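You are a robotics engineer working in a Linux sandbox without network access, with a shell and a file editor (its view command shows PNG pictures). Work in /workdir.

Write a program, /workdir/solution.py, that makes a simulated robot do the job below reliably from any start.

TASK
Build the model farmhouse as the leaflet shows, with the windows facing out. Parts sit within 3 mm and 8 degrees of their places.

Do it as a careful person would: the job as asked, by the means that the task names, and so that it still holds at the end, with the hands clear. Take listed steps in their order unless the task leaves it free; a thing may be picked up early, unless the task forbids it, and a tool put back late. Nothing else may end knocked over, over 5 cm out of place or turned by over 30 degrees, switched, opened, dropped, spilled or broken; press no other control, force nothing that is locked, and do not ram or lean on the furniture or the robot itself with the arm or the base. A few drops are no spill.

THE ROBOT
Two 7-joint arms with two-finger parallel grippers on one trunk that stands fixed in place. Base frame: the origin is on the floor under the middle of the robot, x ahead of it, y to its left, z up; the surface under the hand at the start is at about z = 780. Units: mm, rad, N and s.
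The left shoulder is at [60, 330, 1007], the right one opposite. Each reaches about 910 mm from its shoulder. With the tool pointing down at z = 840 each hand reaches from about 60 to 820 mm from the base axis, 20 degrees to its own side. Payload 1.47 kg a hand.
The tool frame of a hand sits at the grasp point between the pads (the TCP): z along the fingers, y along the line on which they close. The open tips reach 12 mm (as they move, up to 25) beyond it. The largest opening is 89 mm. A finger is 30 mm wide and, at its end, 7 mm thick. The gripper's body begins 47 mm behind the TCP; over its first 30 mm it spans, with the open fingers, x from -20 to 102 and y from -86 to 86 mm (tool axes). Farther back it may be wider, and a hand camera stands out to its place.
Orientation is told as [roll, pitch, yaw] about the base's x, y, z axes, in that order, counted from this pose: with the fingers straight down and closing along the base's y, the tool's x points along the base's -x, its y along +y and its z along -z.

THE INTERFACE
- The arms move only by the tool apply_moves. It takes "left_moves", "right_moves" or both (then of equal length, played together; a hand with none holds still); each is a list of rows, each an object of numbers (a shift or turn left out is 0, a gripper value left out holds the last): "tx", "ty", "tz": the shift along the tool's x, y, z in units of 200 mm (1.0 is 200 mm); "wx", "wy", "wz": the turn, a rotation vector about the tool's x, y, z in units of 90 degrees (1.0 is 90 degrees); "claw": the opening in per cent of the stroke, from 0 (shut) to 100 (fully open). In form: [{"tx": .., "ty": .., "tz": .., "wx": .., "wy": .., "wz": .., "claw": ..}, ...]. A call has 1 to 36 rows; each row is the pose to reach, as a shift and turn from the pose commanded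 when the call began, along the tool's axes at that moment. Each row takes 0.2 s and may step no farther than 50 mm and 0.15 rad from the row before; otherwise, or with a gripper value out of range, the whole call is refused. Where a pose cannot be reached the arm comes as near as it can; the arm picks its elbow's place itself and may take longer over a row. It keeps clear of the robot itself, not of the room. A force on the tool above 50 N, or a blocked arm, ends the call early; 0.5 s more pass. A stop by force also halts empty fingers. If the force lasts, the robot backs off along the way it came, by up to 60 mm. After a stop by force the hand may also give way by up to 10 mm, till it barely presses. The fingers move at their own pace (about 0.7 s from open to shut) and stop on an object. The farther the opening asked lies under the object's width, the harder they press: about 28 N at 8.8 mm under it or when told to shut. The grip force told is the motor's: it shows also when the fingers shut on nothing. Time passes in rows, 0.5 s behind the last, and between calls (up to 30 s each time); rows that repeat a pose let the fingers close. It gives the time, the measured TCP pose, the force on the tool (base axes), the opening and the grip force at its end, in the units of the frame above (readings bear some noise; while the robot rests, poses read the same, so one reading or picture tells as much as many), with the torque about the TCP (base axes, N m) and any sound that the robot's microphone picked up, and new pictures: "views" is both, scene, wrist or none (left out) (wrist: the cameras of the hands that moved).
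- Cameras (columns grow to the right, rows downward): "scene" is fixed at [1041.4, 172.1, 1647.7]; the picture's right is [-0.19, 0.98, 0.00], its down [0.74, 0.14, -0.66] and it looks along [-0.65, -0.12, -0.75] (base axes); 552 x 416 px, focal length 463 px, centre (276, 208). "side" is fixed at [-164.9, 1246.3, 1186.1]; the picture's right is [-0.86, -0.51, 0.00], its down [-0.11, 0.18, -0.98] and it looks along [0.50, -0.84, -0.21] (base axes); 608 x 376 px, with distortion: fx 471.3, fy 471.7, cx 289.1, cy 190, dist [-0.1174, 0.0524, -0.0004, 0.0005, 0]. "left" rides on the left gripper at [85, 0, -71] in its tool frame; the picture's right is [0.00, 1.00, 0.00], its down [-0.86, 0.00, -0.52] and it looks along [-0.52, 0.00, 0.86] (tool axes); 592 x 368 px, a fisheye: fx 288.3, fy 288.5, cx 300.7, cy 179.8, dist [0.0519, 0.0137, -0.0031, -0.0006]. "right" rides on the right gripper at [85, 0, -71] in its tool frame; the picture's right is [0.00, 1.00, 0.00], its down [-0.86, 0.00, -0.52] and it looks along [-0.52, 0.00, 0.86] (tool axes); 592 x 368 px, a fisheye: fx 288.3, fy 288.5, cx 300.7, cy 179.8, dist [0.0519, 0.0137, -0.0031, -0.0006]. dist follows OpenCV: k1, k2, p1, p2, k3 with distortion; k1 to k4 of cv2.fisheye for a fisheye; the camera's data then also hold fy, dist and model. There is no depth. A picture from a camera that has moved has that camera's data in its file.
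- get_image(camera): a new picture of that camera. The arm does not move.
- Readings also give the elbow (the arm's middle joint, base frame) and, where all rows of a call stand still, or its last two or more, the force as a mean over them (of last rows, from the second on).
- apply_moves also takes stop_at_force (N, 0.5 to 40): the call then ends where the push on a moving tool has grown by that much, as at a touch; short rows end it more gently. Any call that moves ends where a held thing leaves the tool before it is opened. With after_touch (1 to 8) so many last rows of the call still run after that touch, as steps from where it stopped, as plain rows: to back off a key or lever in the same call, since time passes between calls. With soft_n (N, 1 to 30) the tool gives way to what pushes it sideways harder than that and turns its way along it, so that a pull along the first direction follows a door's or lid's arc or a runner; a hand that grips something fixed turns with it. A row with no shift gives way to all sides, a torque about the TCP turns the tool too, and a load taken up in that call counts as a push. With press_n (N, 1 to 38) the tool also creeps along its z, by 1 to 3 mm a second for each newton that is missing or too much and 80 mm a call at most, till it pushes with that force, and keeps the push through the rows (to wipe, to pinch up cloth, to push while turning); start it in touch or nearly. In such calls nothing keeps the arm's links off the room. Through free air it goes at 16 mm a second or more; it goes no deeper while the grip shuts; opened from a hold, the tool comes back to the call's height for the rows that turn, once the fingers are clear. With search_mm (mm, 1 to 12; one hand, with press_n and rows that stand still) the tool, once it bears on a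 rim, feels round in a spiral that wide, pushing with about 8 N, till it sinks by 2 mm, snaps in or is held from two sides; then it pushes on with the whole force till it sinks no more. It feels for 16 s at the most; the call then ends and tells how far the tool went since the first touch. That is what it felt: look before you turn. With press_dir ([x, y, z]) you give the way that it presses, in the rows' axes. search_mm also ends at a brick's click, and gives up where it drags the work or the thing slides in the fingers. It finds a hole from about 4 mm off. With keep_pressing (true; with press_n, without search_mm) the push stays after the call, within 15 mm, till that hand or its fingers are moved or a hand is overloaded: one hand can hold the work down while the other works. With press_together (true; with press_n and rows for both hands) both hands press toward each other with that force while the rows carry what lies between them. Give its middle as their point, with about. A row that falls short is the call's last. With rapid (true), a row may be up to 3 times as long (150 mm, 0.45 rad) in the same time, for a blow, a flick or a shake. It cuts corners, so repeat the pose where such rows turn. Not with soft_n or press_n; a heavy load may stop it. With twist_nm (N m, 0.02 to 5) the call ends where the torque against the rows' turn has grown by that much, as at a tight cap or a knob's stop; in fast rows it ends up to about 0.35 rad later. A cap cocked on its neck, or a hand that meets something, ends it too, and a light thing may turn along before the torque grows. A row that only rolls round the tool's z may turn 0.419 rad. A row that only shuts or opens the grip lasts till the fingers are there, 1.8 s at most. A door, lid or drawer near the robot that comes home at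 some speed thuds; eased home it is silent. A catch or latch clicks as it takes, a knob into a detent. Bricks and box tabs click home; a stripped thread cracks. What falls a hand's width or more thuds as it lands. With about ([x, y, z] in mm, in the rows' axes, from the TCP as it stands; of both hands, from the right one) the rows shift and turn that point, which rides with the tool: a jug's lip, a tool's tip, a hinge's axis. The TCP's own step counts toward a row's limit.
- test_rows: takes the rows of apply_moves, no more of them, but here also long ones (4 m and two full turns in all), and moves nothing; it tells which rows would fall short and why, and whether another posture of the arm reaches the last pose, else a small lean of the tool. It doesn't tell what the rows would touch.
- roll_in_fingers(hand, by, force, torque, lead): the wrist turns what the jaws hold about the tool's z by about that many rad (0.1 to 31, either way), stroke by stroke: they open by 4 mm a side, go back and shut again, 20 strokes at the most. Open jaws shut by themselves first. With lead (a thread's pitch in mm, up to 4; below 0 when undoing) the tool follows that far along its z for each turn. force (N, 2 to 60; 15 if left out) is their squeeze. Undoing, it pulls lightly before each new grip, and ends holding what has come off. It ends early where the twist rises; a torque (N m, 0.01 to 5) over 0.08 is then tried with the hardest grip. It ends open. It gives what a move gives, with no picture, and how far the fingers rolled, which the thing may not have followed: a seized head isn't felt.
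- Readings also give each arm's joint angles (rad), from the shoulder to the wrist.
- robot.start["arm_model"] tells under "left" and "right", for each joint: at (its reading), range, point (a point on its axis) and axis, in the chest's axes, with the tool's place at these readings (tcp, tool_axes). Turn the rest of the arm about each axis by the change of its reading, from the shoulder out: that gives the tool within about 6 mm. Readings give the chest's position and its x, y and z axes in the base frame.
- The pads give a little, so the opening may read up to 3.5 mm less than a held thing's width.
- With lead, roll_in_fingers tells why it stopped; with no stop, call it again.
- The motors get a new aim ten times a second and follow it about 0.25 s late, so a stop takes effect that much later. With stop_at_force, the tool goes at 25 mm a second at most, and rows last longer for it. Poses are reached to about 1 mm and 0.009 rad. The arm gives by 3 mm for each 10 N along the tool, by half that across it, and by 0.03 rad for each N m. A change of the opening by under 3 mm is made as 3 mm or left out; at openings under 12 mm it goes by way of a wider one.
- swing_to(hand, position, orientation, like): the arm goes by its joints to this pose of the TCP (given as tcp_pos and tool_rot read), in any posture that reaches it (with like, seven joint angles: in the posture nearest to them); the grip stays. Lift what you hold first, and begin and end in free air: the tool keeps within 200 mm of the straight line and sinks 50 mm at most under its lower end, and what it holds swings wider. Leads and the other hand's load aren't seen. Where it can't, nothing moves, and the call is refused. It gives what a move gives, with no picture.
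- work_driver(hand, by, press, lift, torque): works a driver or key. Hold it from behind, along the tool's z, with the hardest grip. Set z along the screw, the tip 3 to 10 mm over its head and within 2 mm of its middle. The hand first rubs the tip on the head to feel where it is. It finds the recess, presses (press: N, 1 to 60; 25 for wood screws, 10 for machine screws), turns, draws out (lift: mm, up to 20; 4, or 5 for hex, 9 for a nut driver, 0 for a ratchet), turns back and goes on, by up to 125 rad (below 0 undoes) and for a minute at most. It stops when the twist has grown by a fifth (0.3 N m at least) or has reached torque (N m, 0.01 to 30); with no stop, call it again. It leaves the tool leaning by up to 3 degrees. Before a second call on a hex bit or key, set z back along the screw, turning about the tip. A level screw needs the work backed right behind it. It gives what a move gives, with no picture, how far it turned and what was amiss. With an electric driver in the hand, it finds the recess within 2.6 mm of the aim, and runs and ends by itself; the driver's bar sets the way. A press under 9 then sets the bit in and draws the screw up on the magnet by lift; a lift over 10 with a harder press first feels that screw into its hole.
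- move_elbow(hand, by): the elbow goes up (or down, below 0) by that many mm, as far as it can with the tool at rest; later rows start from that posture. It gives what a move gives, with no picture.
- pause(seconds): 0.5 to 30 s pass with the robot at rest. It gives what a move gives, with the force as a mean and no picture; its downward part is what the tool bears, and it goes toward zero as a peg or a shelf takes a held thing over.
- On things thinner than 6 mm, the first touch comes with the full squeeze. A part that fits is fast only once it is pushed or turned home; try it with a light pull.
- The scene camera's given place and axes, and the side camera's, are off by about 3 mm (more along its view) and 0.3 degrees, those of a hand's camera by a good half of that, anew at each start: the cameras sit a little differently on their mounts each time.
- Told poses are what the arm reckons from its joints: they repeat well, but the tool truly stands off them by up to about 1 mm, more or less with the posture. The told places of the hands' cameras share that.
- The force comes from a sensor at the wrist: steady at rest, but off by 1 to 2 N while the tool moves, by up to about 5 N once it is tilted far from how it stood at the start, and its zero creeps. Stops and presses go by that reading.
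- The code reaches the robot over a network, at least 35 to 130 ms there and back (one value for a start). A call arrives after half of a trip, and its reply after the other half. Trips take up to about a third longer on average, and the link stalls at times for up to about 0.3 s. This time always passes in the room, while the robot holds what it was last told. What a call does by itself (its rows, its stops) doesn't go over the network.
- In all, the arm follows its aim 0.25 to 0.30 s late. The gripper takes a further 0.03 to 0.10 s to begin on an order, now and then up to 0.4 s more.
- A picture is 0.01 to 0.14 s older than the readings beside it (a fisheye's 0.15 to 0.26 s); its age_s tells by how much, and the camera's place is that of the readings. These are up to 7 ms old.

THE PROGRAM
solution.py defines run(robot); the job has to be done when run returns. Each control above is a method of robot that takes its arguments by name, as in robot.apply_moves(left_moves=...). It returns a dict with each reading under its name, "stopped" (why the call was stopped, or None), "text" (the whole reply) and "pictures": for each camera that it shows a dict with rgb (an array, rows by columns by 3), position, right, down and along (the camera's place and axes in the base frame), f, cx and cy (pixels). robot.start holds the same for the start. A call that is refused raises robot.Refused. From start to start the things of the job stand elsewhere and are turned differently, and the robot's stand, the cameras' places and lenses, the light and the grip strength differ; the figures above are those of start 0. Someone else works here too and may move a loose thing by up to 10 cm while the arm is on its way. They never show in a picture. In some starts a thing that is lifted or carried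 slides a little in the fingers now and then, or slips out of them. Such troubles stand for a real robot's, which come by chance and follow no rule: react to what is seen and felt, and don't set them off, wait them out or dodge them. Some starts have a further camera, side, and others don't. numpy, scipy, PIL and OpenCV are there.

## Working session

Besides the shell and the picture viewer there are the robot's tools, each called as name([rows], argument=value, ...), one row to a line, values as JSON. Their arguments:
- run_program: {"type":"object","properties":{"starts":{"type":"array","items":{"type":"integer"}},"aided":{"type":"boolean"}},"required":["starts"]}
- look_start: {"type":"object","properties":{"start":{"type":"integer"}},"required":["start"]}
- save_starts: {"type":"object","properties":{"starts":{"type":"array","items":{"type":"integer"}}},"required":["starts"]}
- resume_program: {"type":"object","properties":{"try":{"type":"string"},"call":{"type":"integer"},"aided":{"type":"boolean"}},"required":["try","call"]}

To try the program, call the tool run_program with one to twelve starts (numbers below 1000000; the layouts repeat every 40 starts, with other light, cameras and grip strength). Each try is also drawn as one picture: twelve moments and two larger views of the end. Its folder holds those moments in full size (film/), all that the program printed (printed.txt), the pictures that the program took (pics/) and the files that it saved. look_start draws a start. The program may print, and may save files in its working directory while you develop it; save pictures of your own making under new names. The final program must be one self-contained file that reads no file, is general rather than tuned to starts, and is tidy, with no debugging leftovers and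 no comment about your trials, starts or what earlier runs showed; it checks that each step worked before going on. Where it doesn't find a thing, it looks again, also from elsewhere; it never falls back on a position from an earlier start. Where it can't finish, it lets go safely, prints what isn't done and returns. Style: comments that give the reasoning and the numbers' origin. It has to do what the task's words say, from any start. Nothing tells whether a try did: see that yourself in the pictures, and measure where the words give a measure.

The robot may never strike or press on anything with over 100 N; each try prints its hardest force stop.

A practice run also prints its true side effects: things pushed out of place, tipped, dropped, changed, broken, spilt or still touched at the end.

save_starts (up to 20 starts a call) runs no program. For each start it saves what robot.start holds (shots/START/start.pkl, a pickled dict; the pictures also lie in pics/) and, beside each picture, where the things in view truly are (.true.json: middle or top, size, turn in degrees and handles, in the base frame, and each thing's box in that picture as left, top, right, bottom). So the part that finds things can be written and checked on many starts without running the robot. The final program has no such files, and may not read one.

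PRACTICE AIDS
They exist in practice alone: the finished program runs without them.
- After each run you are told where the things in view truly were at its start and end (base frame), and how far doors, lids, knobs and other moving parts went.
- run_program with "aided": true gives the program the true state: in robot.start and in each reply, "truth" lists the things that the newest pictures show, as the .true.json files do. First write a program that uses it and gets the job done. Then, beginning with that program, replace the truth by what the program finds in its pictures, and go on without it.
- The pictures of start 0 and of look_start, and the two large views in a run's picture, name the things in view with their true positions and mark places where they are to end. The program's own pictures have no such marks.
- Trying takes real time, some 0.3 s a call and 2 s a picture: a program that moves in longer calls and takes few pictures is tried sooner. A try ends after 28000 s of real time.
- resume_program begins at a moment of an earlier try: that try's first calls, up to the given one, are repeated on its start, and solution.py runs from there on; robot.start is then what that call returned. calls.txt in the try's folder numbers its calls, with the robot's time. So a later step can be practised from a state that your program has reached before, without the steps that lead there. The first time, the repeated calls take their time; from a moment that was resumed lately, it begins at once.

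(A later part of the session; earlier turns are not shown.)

```bash
cd /workdir && cat build.sh && wc -l src/*.py && cat src/a_geometry.py src/b_models.py
```

```text
cd /workdir; cat src/[a-z]_*.py > solution.py; if [ "$1" = diag ]; then cat dev/diag.py >> solution.py; fi; python -m py_compile solution.py && wc -l solution.py
  203 src/a_geometry.py
  184 src/b_models.py
  148 src/c_view.py
  120 src/d_arm.py
  140 src/e_scene.py
  257 src/f_find.py
  134 src/g_plan.py
  136 src/h_handle.py
  231 src/i_job.py
 1553 total
import collections
import functools
import itertools

import cv2
import numpy as np
from scipy import ndimage
from scipy.spatial import ConvexHull
from scipy.spatial.transform import Rotation

# ----------------------------------------------------------------------------------------------
# Geometry. A pose is a 4 x 4 matrix; lengths are mm, angles are degrees unless said otherwise.
# ----------------------------------------------------------------------------------------------
X, Y, Z = np.eye(3)


def turn(axis, degrees):
    T = np.eye(4)
    T[:3, :3] = cv2.Rodrigues(np.radians(degrees) * np.asarray(axis, float))[0]
    return T


def shift(x=0.0, y=0.0, z=0.0):
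    T = np.eye(4)
    T[:3, 3] = x, y, z
    return T


def inv(T):
    out = np.eye(4)
    out[:3, :3] = T[:3, :3].T
    out[:3, 3] = -T[:3, 3] @ T[:3, :3]
    return out


def apply(T, points):
    return np.asarray(points) @ T[:3, :3].T + T[:3, 3]


def unit(v):
    v = np.asarray(v, float)
    return v / np.maximum(np.linalg.norm(v, axis=-1, keepdims=True), 1e-9)


def dot(a, b):
    return np.einsum('...i,...i->...', a, b)


def angle_of(cosine):
    return np.degrees(np.arccos(np.clip(cosine, -1, 1)))


def rotvec(R):
    return Rotation.from_matrix(R[:3, :3]).as_rotvec()


def nudge(T, step):
    """T shifted by step[:3] and turned about its own origin by step[3:] (rad), in outer axes."""
    out = T.copy()
    out[:3, :3] = cv2.Rodrigues(np.asarray(step[3:], float))[0] @ T[:3, :3]
    out[:3, 3] += step[:3]
    return out


def difference(A, B):
    """The step that nudges B onto A."""
    return np.concatenate([A[:3, 3] - B[:3, 3], rotvec(A[:3, :3] @ B[:3, :3].T)])


def apart(A, B):
    step = difference(A, B)
    return np.linalg.norm(step[:3]), np.degrees(np.linalg.norm(step[3:]))


def grid(*axes):
    """All points of the grid over these axes; the last index runs over the coordinates."""
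    return np.stack(np.meshgrid(*axes, indexing='ij'), -1).astype(float)


def heading(v):
    return np.degrees(np.arctan2(v[..., 1], v[..., 0]))


def box(x, y, z, paint):
    """A single number stands for a range that is even about zero."""
    ranges = [(-r, r) if np.isscalar(r) else r for r in (x, y, z)]
    return np.array(list(itertools.product(*ranges)), float), paint


def prism(outline_xz, y, paint):
    ends = (-y, y) if np.isscalar(y) else y
    return np.array([(x, e, z) for x, z in outline_xz for e in ends], float), paint


def lathe(profile_rz, paint, x=0.0, y=0.0, sides=20):
    angles = np.arange(sides) * 2 * np.pi / sides
    return np.array([(x + r * np.cos(a), y + r * np.sin(a), z)
                     for r, z in profile_rz for a in angles]), paint


def posed(T, pieces):
    return [(apply(T, corners), paint) for corners, paint in pieces]


class Solid:
    """A union of convex pieces, each given as (corners, paint), for ray and distance queries."""

    def __init__(self, pieces):
        self.pieces = pieces
        self.hulls = [ConvexHull(corners) for corners, _ in pieces]
        planes = [h.equations[np.unique(h.equations.round(4) + 0.0, axis=0, return_index=True)[1]]
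                  for h in self.hulls]
        self.starts = np.cumsum([0] + [len(p) for p in planes[:-1]])
        self.planes = np.vstack(planes).astype(np.float32)
        self.corners = np.vstack([corners for corners, _ in pieces])
        self.low, self.high = self.corners.min(0), self.corners.max(0)
        self.middle = (self.low + self.high) / 2
        self.radius = np.linalg.norm(self.corners - self.middle, axis=1).max()

    def gaps(self, points):
        """Distance of each point from each piece (below 0 inside; too small off a corner)."""
        heights = self.planes[:, :3] @ points.T.astype(np.float32) + self.planes[:, 3:]
        return np.maximum.reduceat(heights, self.starts).T

    def hides(self, eye, points):
        """Which of the points have a piece between them and the eye."""
        hidden = np.zeros(len(points), bool)
        rays = points - eye
        nearest = np.clip(rays @ (self.middle - eye) / dot(rays, rays), 0, 1)
        close = np.linalg.norm(eye + nearest[:, None] * rays - self.middle, axis=1) < self.radius
        if close.any():
            slope = self.planes[:, :3] @ rays[close].T.astype(np.float32)
            slope[np.abs(slope) < 1e-6] = 1e-6
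            crossing = -(self.planes[:, :3] @ eye.astype(np.float32) + self.planes[:, 3])[:, None] / slope
            enter = np.maximum.reduceat(np.where(slope < 0, crossing, 0), self.starts)
            leave = np.minimum.reduceat(np.where(slope > 0, crossing, 1), self.starts)
            hidden[close] = (np.maximum(enter, 0) < np.minimum(leave, 1)).any(0)
        return hidden


class Shape(Solid):
    """A solid with sample points on its edges (to fit it to pictures) and on its faces."""

    def __init__(self, pieces, spacing=2.5):
        super().__init__(pieces)
        self.paints = np.array([paint for _, paint in pieces])
        self._sample_edges(spacing)
        self._sample_faces(spacing)

    def _cover(self, points, owner):
        """The other piece that each point lies in, or -1."""
        gaps = self.gaps(points)
        gaps[np.arange(len(points)), owner] = 1
        return np.where(gaps.min(1) < 0, gaps.argmin(1), -1)

    def _sample_edges(self, spacing):
        rows, first = [], 0
        for k, hull in enumerate(self.hulls):
            for i, j in {(min(i, j), max(i, j)) for i, near in enumerate(hull.neighbors) for j in near}:
                normals = hull.equations[[i, j], :3]
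                if normals[0] @ normals[1] > 0.9999:
                    continue
                a, b = np.intersect1d(hull.simplices[i], hull.simplices[j])
                along = hull.points[b] - hull.points[a]
                inward, widths = [], []
                for plane, other in ((hull.equations[i], normals[1]), (hull.equations[j], normals[0])):
                    way = unit(np.cross(plane[:3], along))
                    inward.append(-way if way @ other > 0 else way)
                    face = hull.points[np.abs(hull.points @ plane[:3] + plane[3]) < 1e-3]
                    widths.append(((face - hull.points[a]) @ inward[-1]).max())
                count = max(1, round(np.linalg.norm(along) / spacing))
                rows += [(first + a, first + b, (n + 0.5) / count, k, normals, inward, widths) for n in range(count)]
            first += len(hull.points)
        a, b, share, owner, normals, inward, widths = map(np.array, zip(*rows))
        points = self.corners[a] + share[:, None] * (self.corners[b] - self.corners[a])
        # An edge shows where both its faces lie bare, or where one runs into another paint.
        cover = np.stack([self._cover(points + 0.1 * normals[:, f] + 0.15 * inward[:, f], owner) for f in (0, 1)], 1)
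        bare = cover < 0
        seam = (bare.sum(1) == 1) & (self.paints[cover.max(1)] != self.paints[owner])
        keep = bare.all(1) | seam
        self.edge_ends, self.edge_share = np.stack([a, b], 1)[keep], share[keep]
        self.edge, self.edge_way = points[keep], unit(self.corners[b] - self.corners[a])[keep]
        self.edge_normals, self.edge_widths = normals[keep], widths[keep]
        self.edge_bare, self.edge_paint = bare[keep], self.paints[owner[keep]]
        self.edge_out = unit(((normals + inward * seam[:, None, None]) * bare[..., None]).sum(1))[keep]
        self.edge_sharp = dot(normals[:, 0], normals[:, 1])[keep] < np.cos(np.radians(33))

    def _sample_faces(self, spacing):
        random = np.random.default_rng(0)
        points, normals, owner = [], [], []
        for k, hull in enumerate(self.hulls):
            corners = hull.points[hull.simplices]
            area = np.linalg.norm(np.cross(corners[:, 1] - corners[:, 0], corners[:, 2] - corners[:, 0]), axis=1) / 2
            count = int(area.sum() / (1.2 * spacing) ** 2) + 4
            face = np.searchsorted(np.cumsum(area), (np.arange(count) + 0.5) / count * area.sum())
            points.append(np.einsum('ij,ijk->ik', random.dirichlet((1, 1, 1), count), corners[face]))
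            normals.append(hull.equations[face, :3])
            owner.append(np.full(count, k))
        points, normals, owner = map(np.concatenate, (points, normals, owner))
        keep = self._cover(points + 0.1 * normals, owner) < 0
        self.face, self.face_normal, self.face_paint = points[keep], normals[keep], self.paints[owner[keep]]




# ----------------------------------------------------------------------------------------------
# The kit. Sizes were measured in close pictures. They are those of the edges as they show, which
# the bevels put up to 0.7 mm inside the true size.
# ----------------------------------------------------------------------------------------------
BOTH = (-1, 1)
TABLE_Z, MAT_Z = 780.0, 789.0
# A paint's tone on a level face, as logarithms against the mat's: brightness, red over green, green over blue.
PAINTS = {'pine': (0.47, 0.39, 0.15), 'larch': (0.02, 0.57, 0.2), 'dark': (-0.25, 0.42, 0.0), 'lawn': (0.12, 0.08, 0.29),
          'white': (0.72, 0.23, -0.1), 'stone': (0.1, 0.22, -0.1), 'slate': (0.1, 0.28, -0.1), 'water': (0.4, -0.18, -0.4),
          'red': (0.0, 1.1, -0.08)}
UPRIGHT, ON_SIDE, ON_END = np.eye(4), turn(X, 90), turn(Y, 90)


def beam(length, paint):
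    """14 wide and 18 high, with a notch 16 wide in top and bottom, 10 from either end."""
    inner, outer, end = length / 2 - 26.1, length / 2 - 10.15, length / 2 - 0.5
    return [box(inner, 6.75, 8.3, paint),
            *(box((s * inner, s * outer), 6.75, 4.0, paint) for s in BOTH),
            *(box((s * outer, s * end), 6.75, 8.3, paint) for s in BOTH)]


def spins(count):
    return [turn(Z, 360 * k / count) for k in range(count)]


def pinch(spin, width, across, heights):
    """A way to hold a part. In axes turned by spin the pads close along y, width apart, on the
    patch that spans the ranges across (x) and heights (z)."""
    x, z = (np.linspace(*r, 1 + int(r[1] - r[0])) for r in (across, heights))
    return spin, width, grid(x, 0, z).reshape(-1, 3)


class Kind:
    """twins are the turns that leave the part the same; rests are the ways it can lie."""

    def __init__(self, name, pieces, twins, rests=(UPRIGHT,), pinches=(), spacing=2.0):
        self.name, self.twins, self.rests, self.pinches = name, np.array(twins), rests, pinches
        self.shape = Shape(pieces, spacing)
        self.ups = np.concatenate([(rest @ self.twins)[:, 2, :3] for rest in rests])

    def rest_angle(self, T):
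        """How far the part at T leans from the nearest way that it can lie."""
        return angle_of((self.ups @ T[2, :3]).max())

    def is_upright(self, T):
        return (T @ self.twins)[:, 2, 2].max() > 0.7

    def twin_near(self, T, other):
        """The same placing of the part as T, written so that it is turned least from other."""
        return max(T @ self.twins, key=lambda same: np.sum(same[:3, :3] * other[:3, :3]))

    def misfit(self, T, other):
        """How far apart two placings are: the mm between their middles, and the degrees."""
        middle = shift(*self.shape.middle)
        distance, angle = apart(self.twin_near(T, other) @ middle, other @ middle)
        is_round = len(self.twins) > 4
        return distance, angle_of(T[:3, 2] @ other[:3, 2]) if is_round else angle

    def settled(self, T):
        """T made level, if it is within the pictures' error (2 mm) of a way that the part can lie."""
        up, middle = T[:3, :3] @ self.ups[(self.ups @ T[2, :3]).argmax()], shift(*apply(T, self.shape.middle))
        level = middle @ turn(unit(np.cross(up, Z)), self.rest_angle(T)) @ inv(middle) @ T
        return level if np.abs(apply(level, self.shape.corners) - apply(T, self.shape.corners)).max() < 2 else T


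def beam_kind(name, pieces, twins, rests):
    inner, end = pieces[0][0].max(), pieces[4][0].max()
    return Kind(name, pieces, twins, rests,
                [pinch(UPRIGHT, 14, (-end, end), (-8, 8)), pinch(ON_SIDE, 18, (-inner, inner), (-6.5, 6.5))])


FLIPS = [UPRIGHT, turn(Y, 180), turn(Z, 180), turn(X, 180)]
SHORT = beam_kind('short beam', beam(108, 'pine'), FLIPS, [UPRIGHT, ON_SIDE])
LONG = beam_kind('long beam', beam(128, 'larch'), FLIPS, [UPRIGHT, ON_SIDE])
WINDOW = beam_kind('window beam', [*beam(128, 'larch'), *(box((s * 14.2, s * 24), (-7.3, -6.75), 6, 'window') for s in BOTH)],
                   FLIPS[:2], [UPRIGHT, ON_SIDE, inv(ON_SIDE)])
GABLE = Kind('gable', [prism([(-63.7, 4.7), (-63.7, 11.4), (0, 39.8), (63.7, 11.4), (63.7, 4.7)], 6.9, 'larch'),
                       box(37.9, 6.9, (0, 4.7), 'larch'), *(box((s * 53.9, s * 63.7), 6.9, (0, 4.7), 'larch') for s in BOTH)],
             spins(2), [UPRIGHT, ON_SIDE],
             [pinch(UPRIGHT, 14, (-62, 62), (1, 37)), pinch(shift(z=20) @ ON_SIDE, 40, (-1, 1), (-6.5, 6.5))])
TROUGH = Kind('trough', [box(8.5, 22.3, (0, 17.7), 'stone'), box(5.9, 18.9, (17.7, 18), 'water')],
              spins(2), [UPRIGHT, ON_END, turn(X, 180)],
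              [pinch(turn(Z, 90), 18, (-22, 22), (1, 17)), pinch(UPRIGHT, 46, (-8, 8), (1, 17))], 1.5)
# The rail is toward -y; the two holes go over the pins of the ledge.
BALCONY = Kind('balcony', [box(35.5, 10.7, (0, 3.7), 'dark'), box(35.5, (-10.7, -7.1), (3.7, 21.5), 'dark'),
                           *(box((s * 32, s * 35.5), (-7.1, 10.7), (3.7, 21.5), 'dark') for s in BOTH),
                           *(lathe([(3.2, 3.7), (3.2, 4)], 'hole', s * 20, 1, 12) for s in BOTH)],
               spins(1), [UPRIGHT, ON_SIDE, inv(ON_SIDE), turn(X, 180)], [pinch(turn(Z, 90), 72, (-10, 10), (1, 21))], 1.5)
CHIMNEY = Kind('chimney', [box(8.9, 8.9, (0, 29), 'white'), box(9.7, 9.7, (29, 32.4), 'red')],
               spins(4), [UPRIGHT, ON_SIDE, turn(X, 180)], [pinch(spin, 19.4, (-9, 9), (14, 32)) for spin in spins(4)[:2]], 1.5)
TURRET = Kind('turret', [lathe([(10, 0), (10, 11.5)], 'larch'), lathe([(9, 11.5), (9, 28.6)], 'larch'),
                         lathe([(10, 28.6), (10, 32.6)], 'larch'), lathe([(2.6, 32.6), (2.6, 41.3)], 'pine', sides=12)],
              spins(12), [UPRIGHT, ON_SIDE], [pinch(spin, 20, (0, 0), (1, 32)) for spin in spins(12)[:6]], 1.5)
SPIRE = Kind('spire', [lathe([(12.4, 0), (12.4, 9.1), (5.1, 20.8)], 'red'), lathe([(5.1, 20.8), (1, 34.7)], 'red')],
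             spins(12), [UPRIGHT, turn(X, 114)], [pinch(spin, 24.8, (0, 0), (1, 9)) for spin in spins(12)[:6]], 1.5)
# The ridge runs along y, with the turret's pin toward -y. The block below drops between the gables.
ROOF = Kind('roof', [*(prism([(0, 30.6), (0, 35.8), (s * 77.9, 1.7), (s * 75.5, -2.9)], 65.8, 'slate') for s in BOTH),
                     box(7.7, 65.6, (32, 47.2), 'dark'), lathe([(2.6, 47.2), (2.6, 57.2)], 'pine', 0, -40, 12),
                     prism([(29, 21), (47, 13), (47, 27.5), (29, 27.5)], (25, 43), 'white'),
                     box((34.2, 41.8), (30.2, 37.8), (27.5, 37.4), 'pine'), box(10, 28, (16, 27), 'pine')],
            spins(1), [UPRIGHT], [pinch(turn(Z, 90), 16, (-30, 30), (36, 47))], 3.0)
# The origin is at the foot of the walls' middle. The balcony's ledge is toward -y, the trough's pit toward +x.
BASE = Kind('base', [*(box(x, (-87.9, 59.5), (0, 11.5), 'lawn') for x in ((-97.7, 69.8), (90.2, 97.7))),
                     *(box((69.8, 90.2), y, (0, z), 'lawn') for y, z in (((-87.9, -76.2), 11.5), ((-76.2, -27.8), 7), ((-27.8, 59.5), 11.5))),
                     box(52.6, 42.8, (11.5, 47.3), 'white'),
                     *(piece for s in BOTH for piece in posed(shift(s * 46, 0, 47.7) @ turn(Z, 90), beam(108, 'pine'))),
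                     box(33.8, (-69.8, -42.8), (42.9, 47.5), 'dark'),
                     *(lathe([(2, 47.5), (2, 55.5)], 'pine', s * 20, -57, 12) for s in BOTH)], spins(1), spacing=3.0)


def pair(kind, offset, z):
    """Two parts opposite each other, each with its -y side facing out."""
    return [(kind, BASE, turn(Z, yaw) @ shift(0, -offset, z)) for yaw in ((90, 270) if kind is SHORT else (0, 180))]


# The leaflet's steps in their order: each part, the part that locates it, and its place in that
# part's axes. Each course of beams is 9 mm higher than the last.
STEPS = [(TROUGH, BASE, shift(80, -52, 7)), (BALCONY, BASE, shift(0, -58, 47.8)),
         *pair(LONG, 36, 56.8), *pair(SHORT, 46, 65.8), *pair(WINDOW, 36, 74.8), *pair(SHORT, 46, 83.8),
         *pair(LONG, 36, 92.8), *pair(SHORT, 46, 101.8), *pair(GABLE, 36, 102), (ROOF, BASE, shift(z=111.4)),
         (TURRET, ROOF, shift(0, -40, 47.4)), (CHIMNEY, ROOF, shift(38, 34, 27.7)), (SPIRE, TURRET, shift(z=32.8))]

# The board that the kit lies on (origin amid its top) and the leaflet's sheet (origin amid its foot).
BOARD = Shape([box(134.5, 459.5, (TABLE_Z - MAT_Z, 0), 'pine')], 8.0)
MAT = Shape([box(128.5, 453.5, (-0.3, 0), 'mat')], 8.0)
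LEAFLET = Shape([box((0, 2), 214, (0, 299), 'white')], 8.0)
LEAFLET_PLACE = shift(154, -36, TABLE_Z + 2 - MAT_Z) @ turn(Y, 23)
KIT = [BASE, ROOF, GABLE, GABLE, *[LONG] * 6, *[SHORT] * 6, BALCONY, TROUGH, CHIMNEY, TURRET, SPIRE]


# ----------------------------------------------------------------------------------------------
# The hand, in tool axes, measured in pictures that one hand took of the other.
# ----------------------------------------------------------------------------------------------
FULL_GAP = 88.7
CAMERA = shift(85, 0, -71) @ turn(Y, -31.15) @ turn(Z, 90)
DOWN = turn(Y, 180)


def tip_of(gap):
    """How far the tips reach beyond the TCP: the fingers swing on links of 55 mm."""
    return np.sqrt(55 ** 2 - (gap / 2 - 8.9) ** 2) - 30.04


def fingers(gap):
    """Each has a pad, a plate behind it and a rib behind that, all with rounded corners."""
    tip, pieces = tip_of(gap), []
    for half, back, front, radius, layer in ((14.7, 39.3, 1.1, 2.8, (0.15, 1.7)), (16.2, 40.8, 0.15, 4, (1.7, 6.9)),
                                             (7.9, 45, 9.6, 3.2, (6.9, 14))):
        side = [(half, radius - back), (half - radius, -back), (half, -front - radius),
                (half - 0.29 * radius, -front - 0.29 * radius), (half - radius, -front)]
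        outline = [(s * x, tip + z) for s in BOTH for x, z in side]
        pieces += [prism(outline, s * (gap / 2 + np.array(layer)), 'finger') for s in BOTH]
    return pieces


def linkage(gap):
    h, t = gap / 2, tip_of(gap)
    outline = [(h, t - 40), (h + 5, t - 34), (h + 17, t - 34), (h + 50, t - 66), (h + 44, t - 86), (12, -70), (12, -60)]
    return [(np.array([(x, s * y, z) for x in (-15, 15) for y, z in outline]), 'link') for s in BOTH]


BODY = [box((-24, 33), 53, (-100, -44), 'body'), box(38, 56, (-185, -100), 'body'), box((-58, -35), 25, (-120, -80), 'body'),
        prism([(38, -128), (38, -105), (76, -65), (100, -65), (110, -85), (100, -100)], 14, 'body'),
        lathe([(50, -300), (50, -185)], 'body', sides=10)]


@functools.cache
def hand(gap):
    """The hand at a whole number of mm of opening."""
    return Solid(fingers(gap) + linkage(gap) + BODY)


@functools.cache
def hand_as_part(gap):
    """For the other hand to keep clear of."""
    return Kind('hand', hand(gap).pieces, spins(1), spacing=4.0)


@functools.cache
def hand_in_view(gap):
    """The part of it that its own camera sees."""
    return Solid(fingers(gap) + linkage(gap) + BODY[:1])
```

```bash
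cd /workdir && cat src/c_view.py src/d_arm.py
```

```text
# ----------------------------------------------------------------------------------------------
# Pictures, and fitting a shape's edges to them.
# ----------------------------------------------------------------------------------------------
class View:
    """One picture of a hand camera that stood at pose. blockers are the (solid, pose) pairs of
    the hand and its load, which may stand in the picture. cast is the camera's colour cast."""

    def __init__(self, picture, pose, blockers=(), cast=(0, 0, 0)):
        self.pose, self.blockers, self.cast = pose, list(blockers), np.float32(cast)
        self.focal = np.array([picture['f'], picture['fy']])
        self.centre = np.array([picture['cx'], picture['cy']])
        self.dist = np.array(picture['dist'])
        self.rgb = np.asarray(picture['rgb'])
        self.size = np.array(self.rgb.shape[1::-1])
        self.smooth = cv2.GaussianBlur(self.rgb.astype(np.float32), (0, 0), 0.7)
        self.slopes = [cv2.Scharr(self.smooth, cv2.CV_32F, 1 - k, k, scale=1 / 32) for k in (0, 1)]

    @property
    def eye(self):
        return self.pose[:3, 3]

    def tones(self):
        """The picture in the terms of PAINTS, with the mat's usual tone taken off."""
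        mix = np.float32([[1 / 3, 1, 0], [1 / 3, -1, 1], [1 / 3, 0, -1]])
        return np.log(self.smooth + 8) @ mix - np.float32([4.65, -0.22, 0.2]) - self.cast

    def project(self, points):
        """OpenCV's fisheye model."""
        q = (points - self.eye) @ self.pose[:3, :3]
        off_axis = np.maximum(np.hypot(q[..., 0], q[..., 1]), 1e-9)
        angle = np.minimum(np.arctan2(off_axis, q[..., 2]), 1.5)
        a2, k = angle * angle, self.dist
        scale = angle * (1 + a2 * (k[0] + a2 * (k[1] + a2 * (k[2] + a2 * k[3])))) / off_axis
        return q[..., :2] * scale[..., None] * self.focal + self.centre

    def sees(self, points, others=(), border=4):
        pixels = self.project(points)
        seen = ((pixels > border) & (pixels < self.size - 1 - border)).all(-1)
        for solid, T in [*self.blockers, *others]:
            if seen.any():
                back = inv(T)
                seen[seen] = ~solid.hides(apply(back, self.eye), apply(back, points[seen]))
        return seen


def sample(image, pixels):
    flat = pixels.reshape(len(pixels), -1, 2).astype(np.float32)
    values = cv2.remap(image, flat, None, cv2.INTER_LINEAR, borderMode=cv2.BORDER_REPLICATE)
    return values.reshape(pixels.shape[:-1] + image.shape[2:])


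def visible_edges(shape, T, view, others):
    """The edge samples that should show in the picture, and which of them lie on the outline."""
    to_eye = apply(inv(T), view.eye) - shape.edge
    distance = np.linalg.norm(to_eye, axis=1, keepdims=True)
    facing = np.einsum('ifk,ik->if', shape.edge_normals, to_eye / distance)
    front = (facing > 0) & shape.edge_bare
    outline = front.sum(1) == 1
    # The two edges of a face that looks under 2.5 px wide blur into one: keep the outer one only.
    sliver = (front & (facing * shape.edge_widths * view.focal[0] / distance < 2.5)).any(1)
    index = np.flatnonzero(outline | (front.all(1) & shape.edge_sharp & ~sliver))
    lifted = apply(T, shape.edge[index] + 0.4 * shape.edge_out[index])
    index = index[view.sees(lifted, [(shape, T), *others])]
    return index, outline[index], (sliver & shape.edge_sharp)[index]


def match_edges(shape, T, view, visible, reach):
    """Looks across each visible edge sample, up to reach px, for the picture's edge. Gives the
    points, how many px they move across the edge per mm, the px to go, a weight of 0 to 1, and
    the weight that a perfect edge would have there."""
    index, outline, sliver = visible
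    points = apply(T, shape.edge[index])
    pixels = view.project(points)
    per_mm = (view.project(points[:, None] + 0.1 * np.eye(3)) - pixels[:, None]) / 0.1
    along = np.einsum('ik,ikj->ij', shape.edge_way[index] @ T[:3, :3].T, per_mm)
    end_on = np.linalg.norm(along, axis=1) < 0.2 * np.linalg.norm(per_mm, axis=(1, 2))
    along = unit(along)
    across = along[:, ::-1] * [1, -1]
    steps = np.arange(-np.ceil(reach) - 1, np.ceil(reach) + 1.1, 0.5)
    grid = (pixels[:, None, None] + steps[:, None, None] * across[:, None, None]
            + np.array([-1.0, 1.0])[:, None] * along[:, None, None])
    dx, dy = (sample(slope, grid).mean(2) for slope in view.slopes)
    slope_across = np.linalg.norm(dx * across[:, None, :1] + dy * across[:, None, 1:], axis=2)
    slope_along = np.linalg.norm(dx * along[:, None, :1] + dy * along[:, None, 1:], axis=2)
    # Contrast counts against the local brightness, so that dark parts and dim rooms score alike.
    light = sample(view.smooth, grid[:, :, 0]).mean(2) + 30
    contrast = np.maximum(slope_across - 1.5 * slope_along - 1.0, 0) / light
    before, here, after = slope_across[:, :-2], slope_across[:, 1:-1], slope_across[:, 2:]
    strength = np.where((here >= before) & (here > after), contrast[:, 1:-1], 0)
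    strength = strength / (strength + 0.04)
    best = (strength * np.exp(-(steps[1:-1] / reach) ** 2)).argmax(1)
    a, b, c, strength = (v[np.arange(len(best)), best] for v in (before, here, after, strength))
    offset = steps[1:-1][best] + 0.25 * (a - c) / np.minimum(a - 2 * b + c, -1e-6) * (strength > 0)
    wanted = np.where(outline, 1, 0.6) * np.where(sliver, 0.4, 1) * ~end_on
    return points, np.einsum('ikj,ij->ik', per_mm, across), offset, strength * wanted, wanted


def twist_rows(points, per_mm, origin):
    """How the edge offsets change with a nudge about origin."""
    return np.hstack([per_mm, np.cross(points - origin, per_mm)])




def fit(body, T, views, others, spread, reaches=(8, 5, 3, 2, 2), frame=None):
    """Moves a rigid body, a list of (shape, pose in the body), from T till its edges lie on those
    in the pictures. spread is how far T may be off: three shifts and three turns, along the axes
    of frame (by default the base's axes, through the body's middle)."""
    frame = shift(*apply(T @ body[0][1], body[0][0].middle)) if frame is None else frame
    stiffness = 1 / np.concatenate([spread[:3], np.radians(spread[3:])]) ** 2
    axes, held, moved = np.kron(np.eye(2), frame[:3, :3]), inv(frame) @ T, np.zeros(6)
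    for count, reach in enumerate(reaches):
        placed = [(shape, T @ local) for shape, local in body]
        if count % 3 == 0:
            visible = [[visible_edges(*item, view, [*others, *placed[:k], *placed[k + 1:]]) for view in views]
                       for k, item in enumerate(placed)]
        normal, pull = np.diag(stiffness), -stiffness * moved
        for item, by_view in zip(placed, visible):
            for view, edges in zip(views, by_view):
                if len(edges[0]):
                    points, per_mm, offset, weight, _ = match_edges(*item, view, edges, reach)
                    weight = weight / (1 + (offset / (0.35 * reach)) ** 2)
                    rows = twist_rows(points, per_mm, frame[:3, 3] + axes[:3, :3] @ moved[:3]) @ axes
                    normal += rows.T @ (rows * weight[:, None])
                    pull += rows.T @ (weight * offset)
        moved += np.linalg.solve(normal, pull)
        T = nudge(frame, axes @ moved) @ held
    return T


def calibrate(picture, gap):
    """The camera's true place on its mount, from where its picture shows the fingers' outline."""
    view, both, links = View(picture, CAMERA), Shape(fingers(gap), 1.5), Solid(linkage(gap))
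    # The mount is off by about 1 mm across the view, 1.7 mm along it, and 0.1 degrees.
    stiffness, moved = 1 / np.array([1, 1, 1.7, 0.002, 0.002, 0.002]) ** 2, np.zeros(6)
    for reach in (7, 5, 4, 3, 2, 2, 1.5, 1.5):
        view.pose = CAMERA @ nudge(UPRIGHT, moved)
        index, outline, _ = visible_edges(both, UPRIGHT, view, [(links, UPRIGHT)])
        behind = both.edge[index] + 0.6 * both.edge_out[index]
        behind += 60 * unit(behind - view.eye)
        keep = outline & ~both.hides(view.eye, behind) & ~links.hides(view.eye, behind)
        points, per_mm, offset, weight, _ = match_edges(both, UPRIGHT, view, (index[keep], True, False), reach)
        weight = 4 * weight / (1 + (offset / (0.35 * reach)) ** 2)
        rows = -twist_rows(points, per_mm, view.eye) @ np.kron(np.eye(2), CAMERA[:3, :3])
        moved += np.linalg.solve(rows.T @ (rows * weight[:, None]) + np.diag(stiffness),
                                 rows.T @ (weight * offset) - stiffness * moved)
    return nudge(UPRIGHT, moved)


# ----------------------------------------------------------------------------------------------
# The arms.
# ----------------------------------------------------------------------------------------------
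class Trouble(Exception):
    """A step did not go as it should."""


def between(A, B, share, extra_turns=0):
    """The poses at these shares of the way: the tool's z swings over directly while the tool
    rolls about it, the short way round unless extra turns are asked for."""
    axis = np.cross(A[:3, 2], B[:3, 2])
    swing = np.degrees(np.arctan2(np.linalg.norm(axis), A[:3, 2] @ B[:3, 2]))
    roll = heading((inv(turn(unit(axis), swing) @ A) @ B)[:3, 0]) + 360 * extra_turns
    poses = np.array([turn(unit(axis), s * swing) @ A @ turn(Z, s * roll) for s in share])
    poses[:, :3, 3] = A[:3, 3] + np.outer(share, B[:3, 3] - A[:3, 3])
    return poses, swing, roll


def line(A, B, step=45, extra_turns=0):
    """Poses from A to B, at most step mm and 8 degrees apart (a row may take 50 mm and 8.6)."""
    _, swing, roll = between(A, B, [1], extra_turns)
    count = int(max(apart(A, B)[0] / step, np.hypot(swing, roll) / 8)) + 1
    return between(A, B, np.arange(1, count + 1) / count, extra_turns)[0]


class Arm:
    # From robot.start['arm_model']: shoulder to elbow to wrist, and from there aside and along to the TCP.
    UPPER, FORE, ASIDE, ALONG = 297.7, 351.2, 76, 247

    def __init__(self, robot, name):
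        self.robot, self.name, self.side = robot, name, 1 if name == 'left' else -1
        self.shoulder = np.array([60, 330 * self.side, 1007.0])
        self.load, self.grip, self.width = None, None, None
        self.cast, self.refused = np.zeros(3), []
        self.mount = calibrate(robot.start['pictures'][name], robot.start[f'{name}_finger_gap'])
        self.read(robot.start)

    def read(self, reply):
        self.pose = shift(*reply[f'{self.name}_tcp_pos'])
        self.pose[:3, :3] = Rotation.from_euler('xyz', reply[f'{self.name}_tool_rot']).as_matrix() @ DOWN[:3, :3]
        self.gap = reply[f'{self.name}_finger_gap']
        self.roll = np.degrees(reply[f'{self.name}_joint angles'][6])
        self.force = np.array(reply[f'{self.name}_wrist_force'])
        if self.load:
            self.load.pose = self.pose @ self.grip
        picture = (reply.get('pictures') or {}).get(self.name)
        blockers = [(hand_in_view(round(self.gap)), self.pose)]
        self.view = picture and View(picture, self.pose @ CAMERA @ self.mount, blockers, self.cast)

    def posture(self, poses):
        """An estimate for each tool pose, with the elbow up and a little outward: the reach to
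        spare, the wrist's bend, the last joint's angle, and the places of wrist and elbow."""
        x, z = poses[..., :3, 0], poses[..., :3, 2]
        flange = poses[..., :3, 3] - self.ALONG * z
        forearm, lean = flange - self.shoulder, np.array([0, 0.3 * self.side, 1])
        for _ in range(4):
            outward = unit(forearm - dot(forearm, z)[..., None] * z)
            wrist = flange - self.ASIDE * outward
            span, way = np.linalg.norm(wrist - self.shoulder, axis=-1, keepdims=True), unit(wrist - self.shoulder)
            up = unit(lean - dot(lean, way)[..., None] * way)
            along = (span ** 2 + self.UPPER ** 2 - self.FORE ** 2) / (2 * span)
            elbow = self.shoulder + along * way + np.sqrt(np.maximum(self.UPPER ** 2 - along ** 2, 0)) * up
            # The elbow is cranked: the forearm's axis runs 12.7 degrees below the line to the wrist.
            forearm = unit(wrist - elbow)
            forearm += np.tan(np.radians(12.7)) * np.cross(np.cross(up, way), forearm)
        bend = angle_of(dot(unit(forearm), z))
        roll = -self.side * np.degrees(np.arctan2(dot(np.cross(outward, x), z), dot(outward, x)))
        return self.UPPER + self.FORE - span[..., 0], bend, roll, wrist, elbow

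    def strain(self, poses):
        """0 for an easy pose, 1 or more for one that is out of reach or too near a limit: the arm
        stretched or folded, the wrist straight, or the last joint near its end at 175 degrees."""
        spare, bend, roll, _, _ = self.posture(poses)
        return np.max([1 - (spare - 6) / 50, (spare - 340) / 60, 1 - (bend - 12) / 25, (np.abs(roll) - 135) / 30,
                       np.zeros_like(spare)], axis=0)

    def rows(self, poses, gap=None):
        rows, last = [], np.zeros(3)
        for T in inv(self.pose) @ np.asarray(poses):
            w = rotvec(T)
            last = min(w, w - 2 * np.pi * unit(w), key=lambda v: np.linalg.norm(v - last))
            rows.append(dict(zip(('tx', 'ty', 'tz', 'wx', 'wy', 'wz'), map(float, [*T[:3, 3] / 200, *last / (np.pi / 2)]))))
            if gap is not None:
                rows[-1]['claw'] = float(np.clip(100 * gap / FULL_GAP, 0, 100))
        return {f'{self.name}_moves': rows}

    def can_follow(self, poses):
        """The robot's own word on it: it also knows its joints' ranges, its trunk and the other arm."""
        picked = np.unique(np.linspace(0, len(poses) - 1, 36).round().astype(int))
        try:
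            return 'every row is in reach' in self.robot.test_rows(**self.rows(np.asarray(poses)[picked]))['text']
        except self.robot.Refused:
            return False

    def follow(self, poses, gap=None, look=False, **options):
        """Goes through the poses, one row each. Tells why it stopped, or None."""
        # A picture is up to 0.26 s old and the arm 0.3 s late: three rows at rest let it settle.
        poses = [*poses, *[poses[-1]] * 3 * look]
        for first in range(0, len(poses), 36):
            distance, angle = apart(self.pose, poses[first])
            if distance > 49.5 or angle > 8.55:
                return 'it fell short'
            views = 'wrist' if look and first + 36 >= len(poses) else 'none'
            reply = self.robot.apply_moves(**self.rows(poses[first:first + 36], gap), views=views, **options)
            self.read(reply)
            if reply['stopped']:
                return reply['stopped']
        return None

    def holds(self):
        return abs(self.gap - self.width) < 3

    def set_gap(self, gap):
        self.follow([self.pose] * 2, gap)

    def look(self):
        self.follow([self.pose], look=True)
        return self.view
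```

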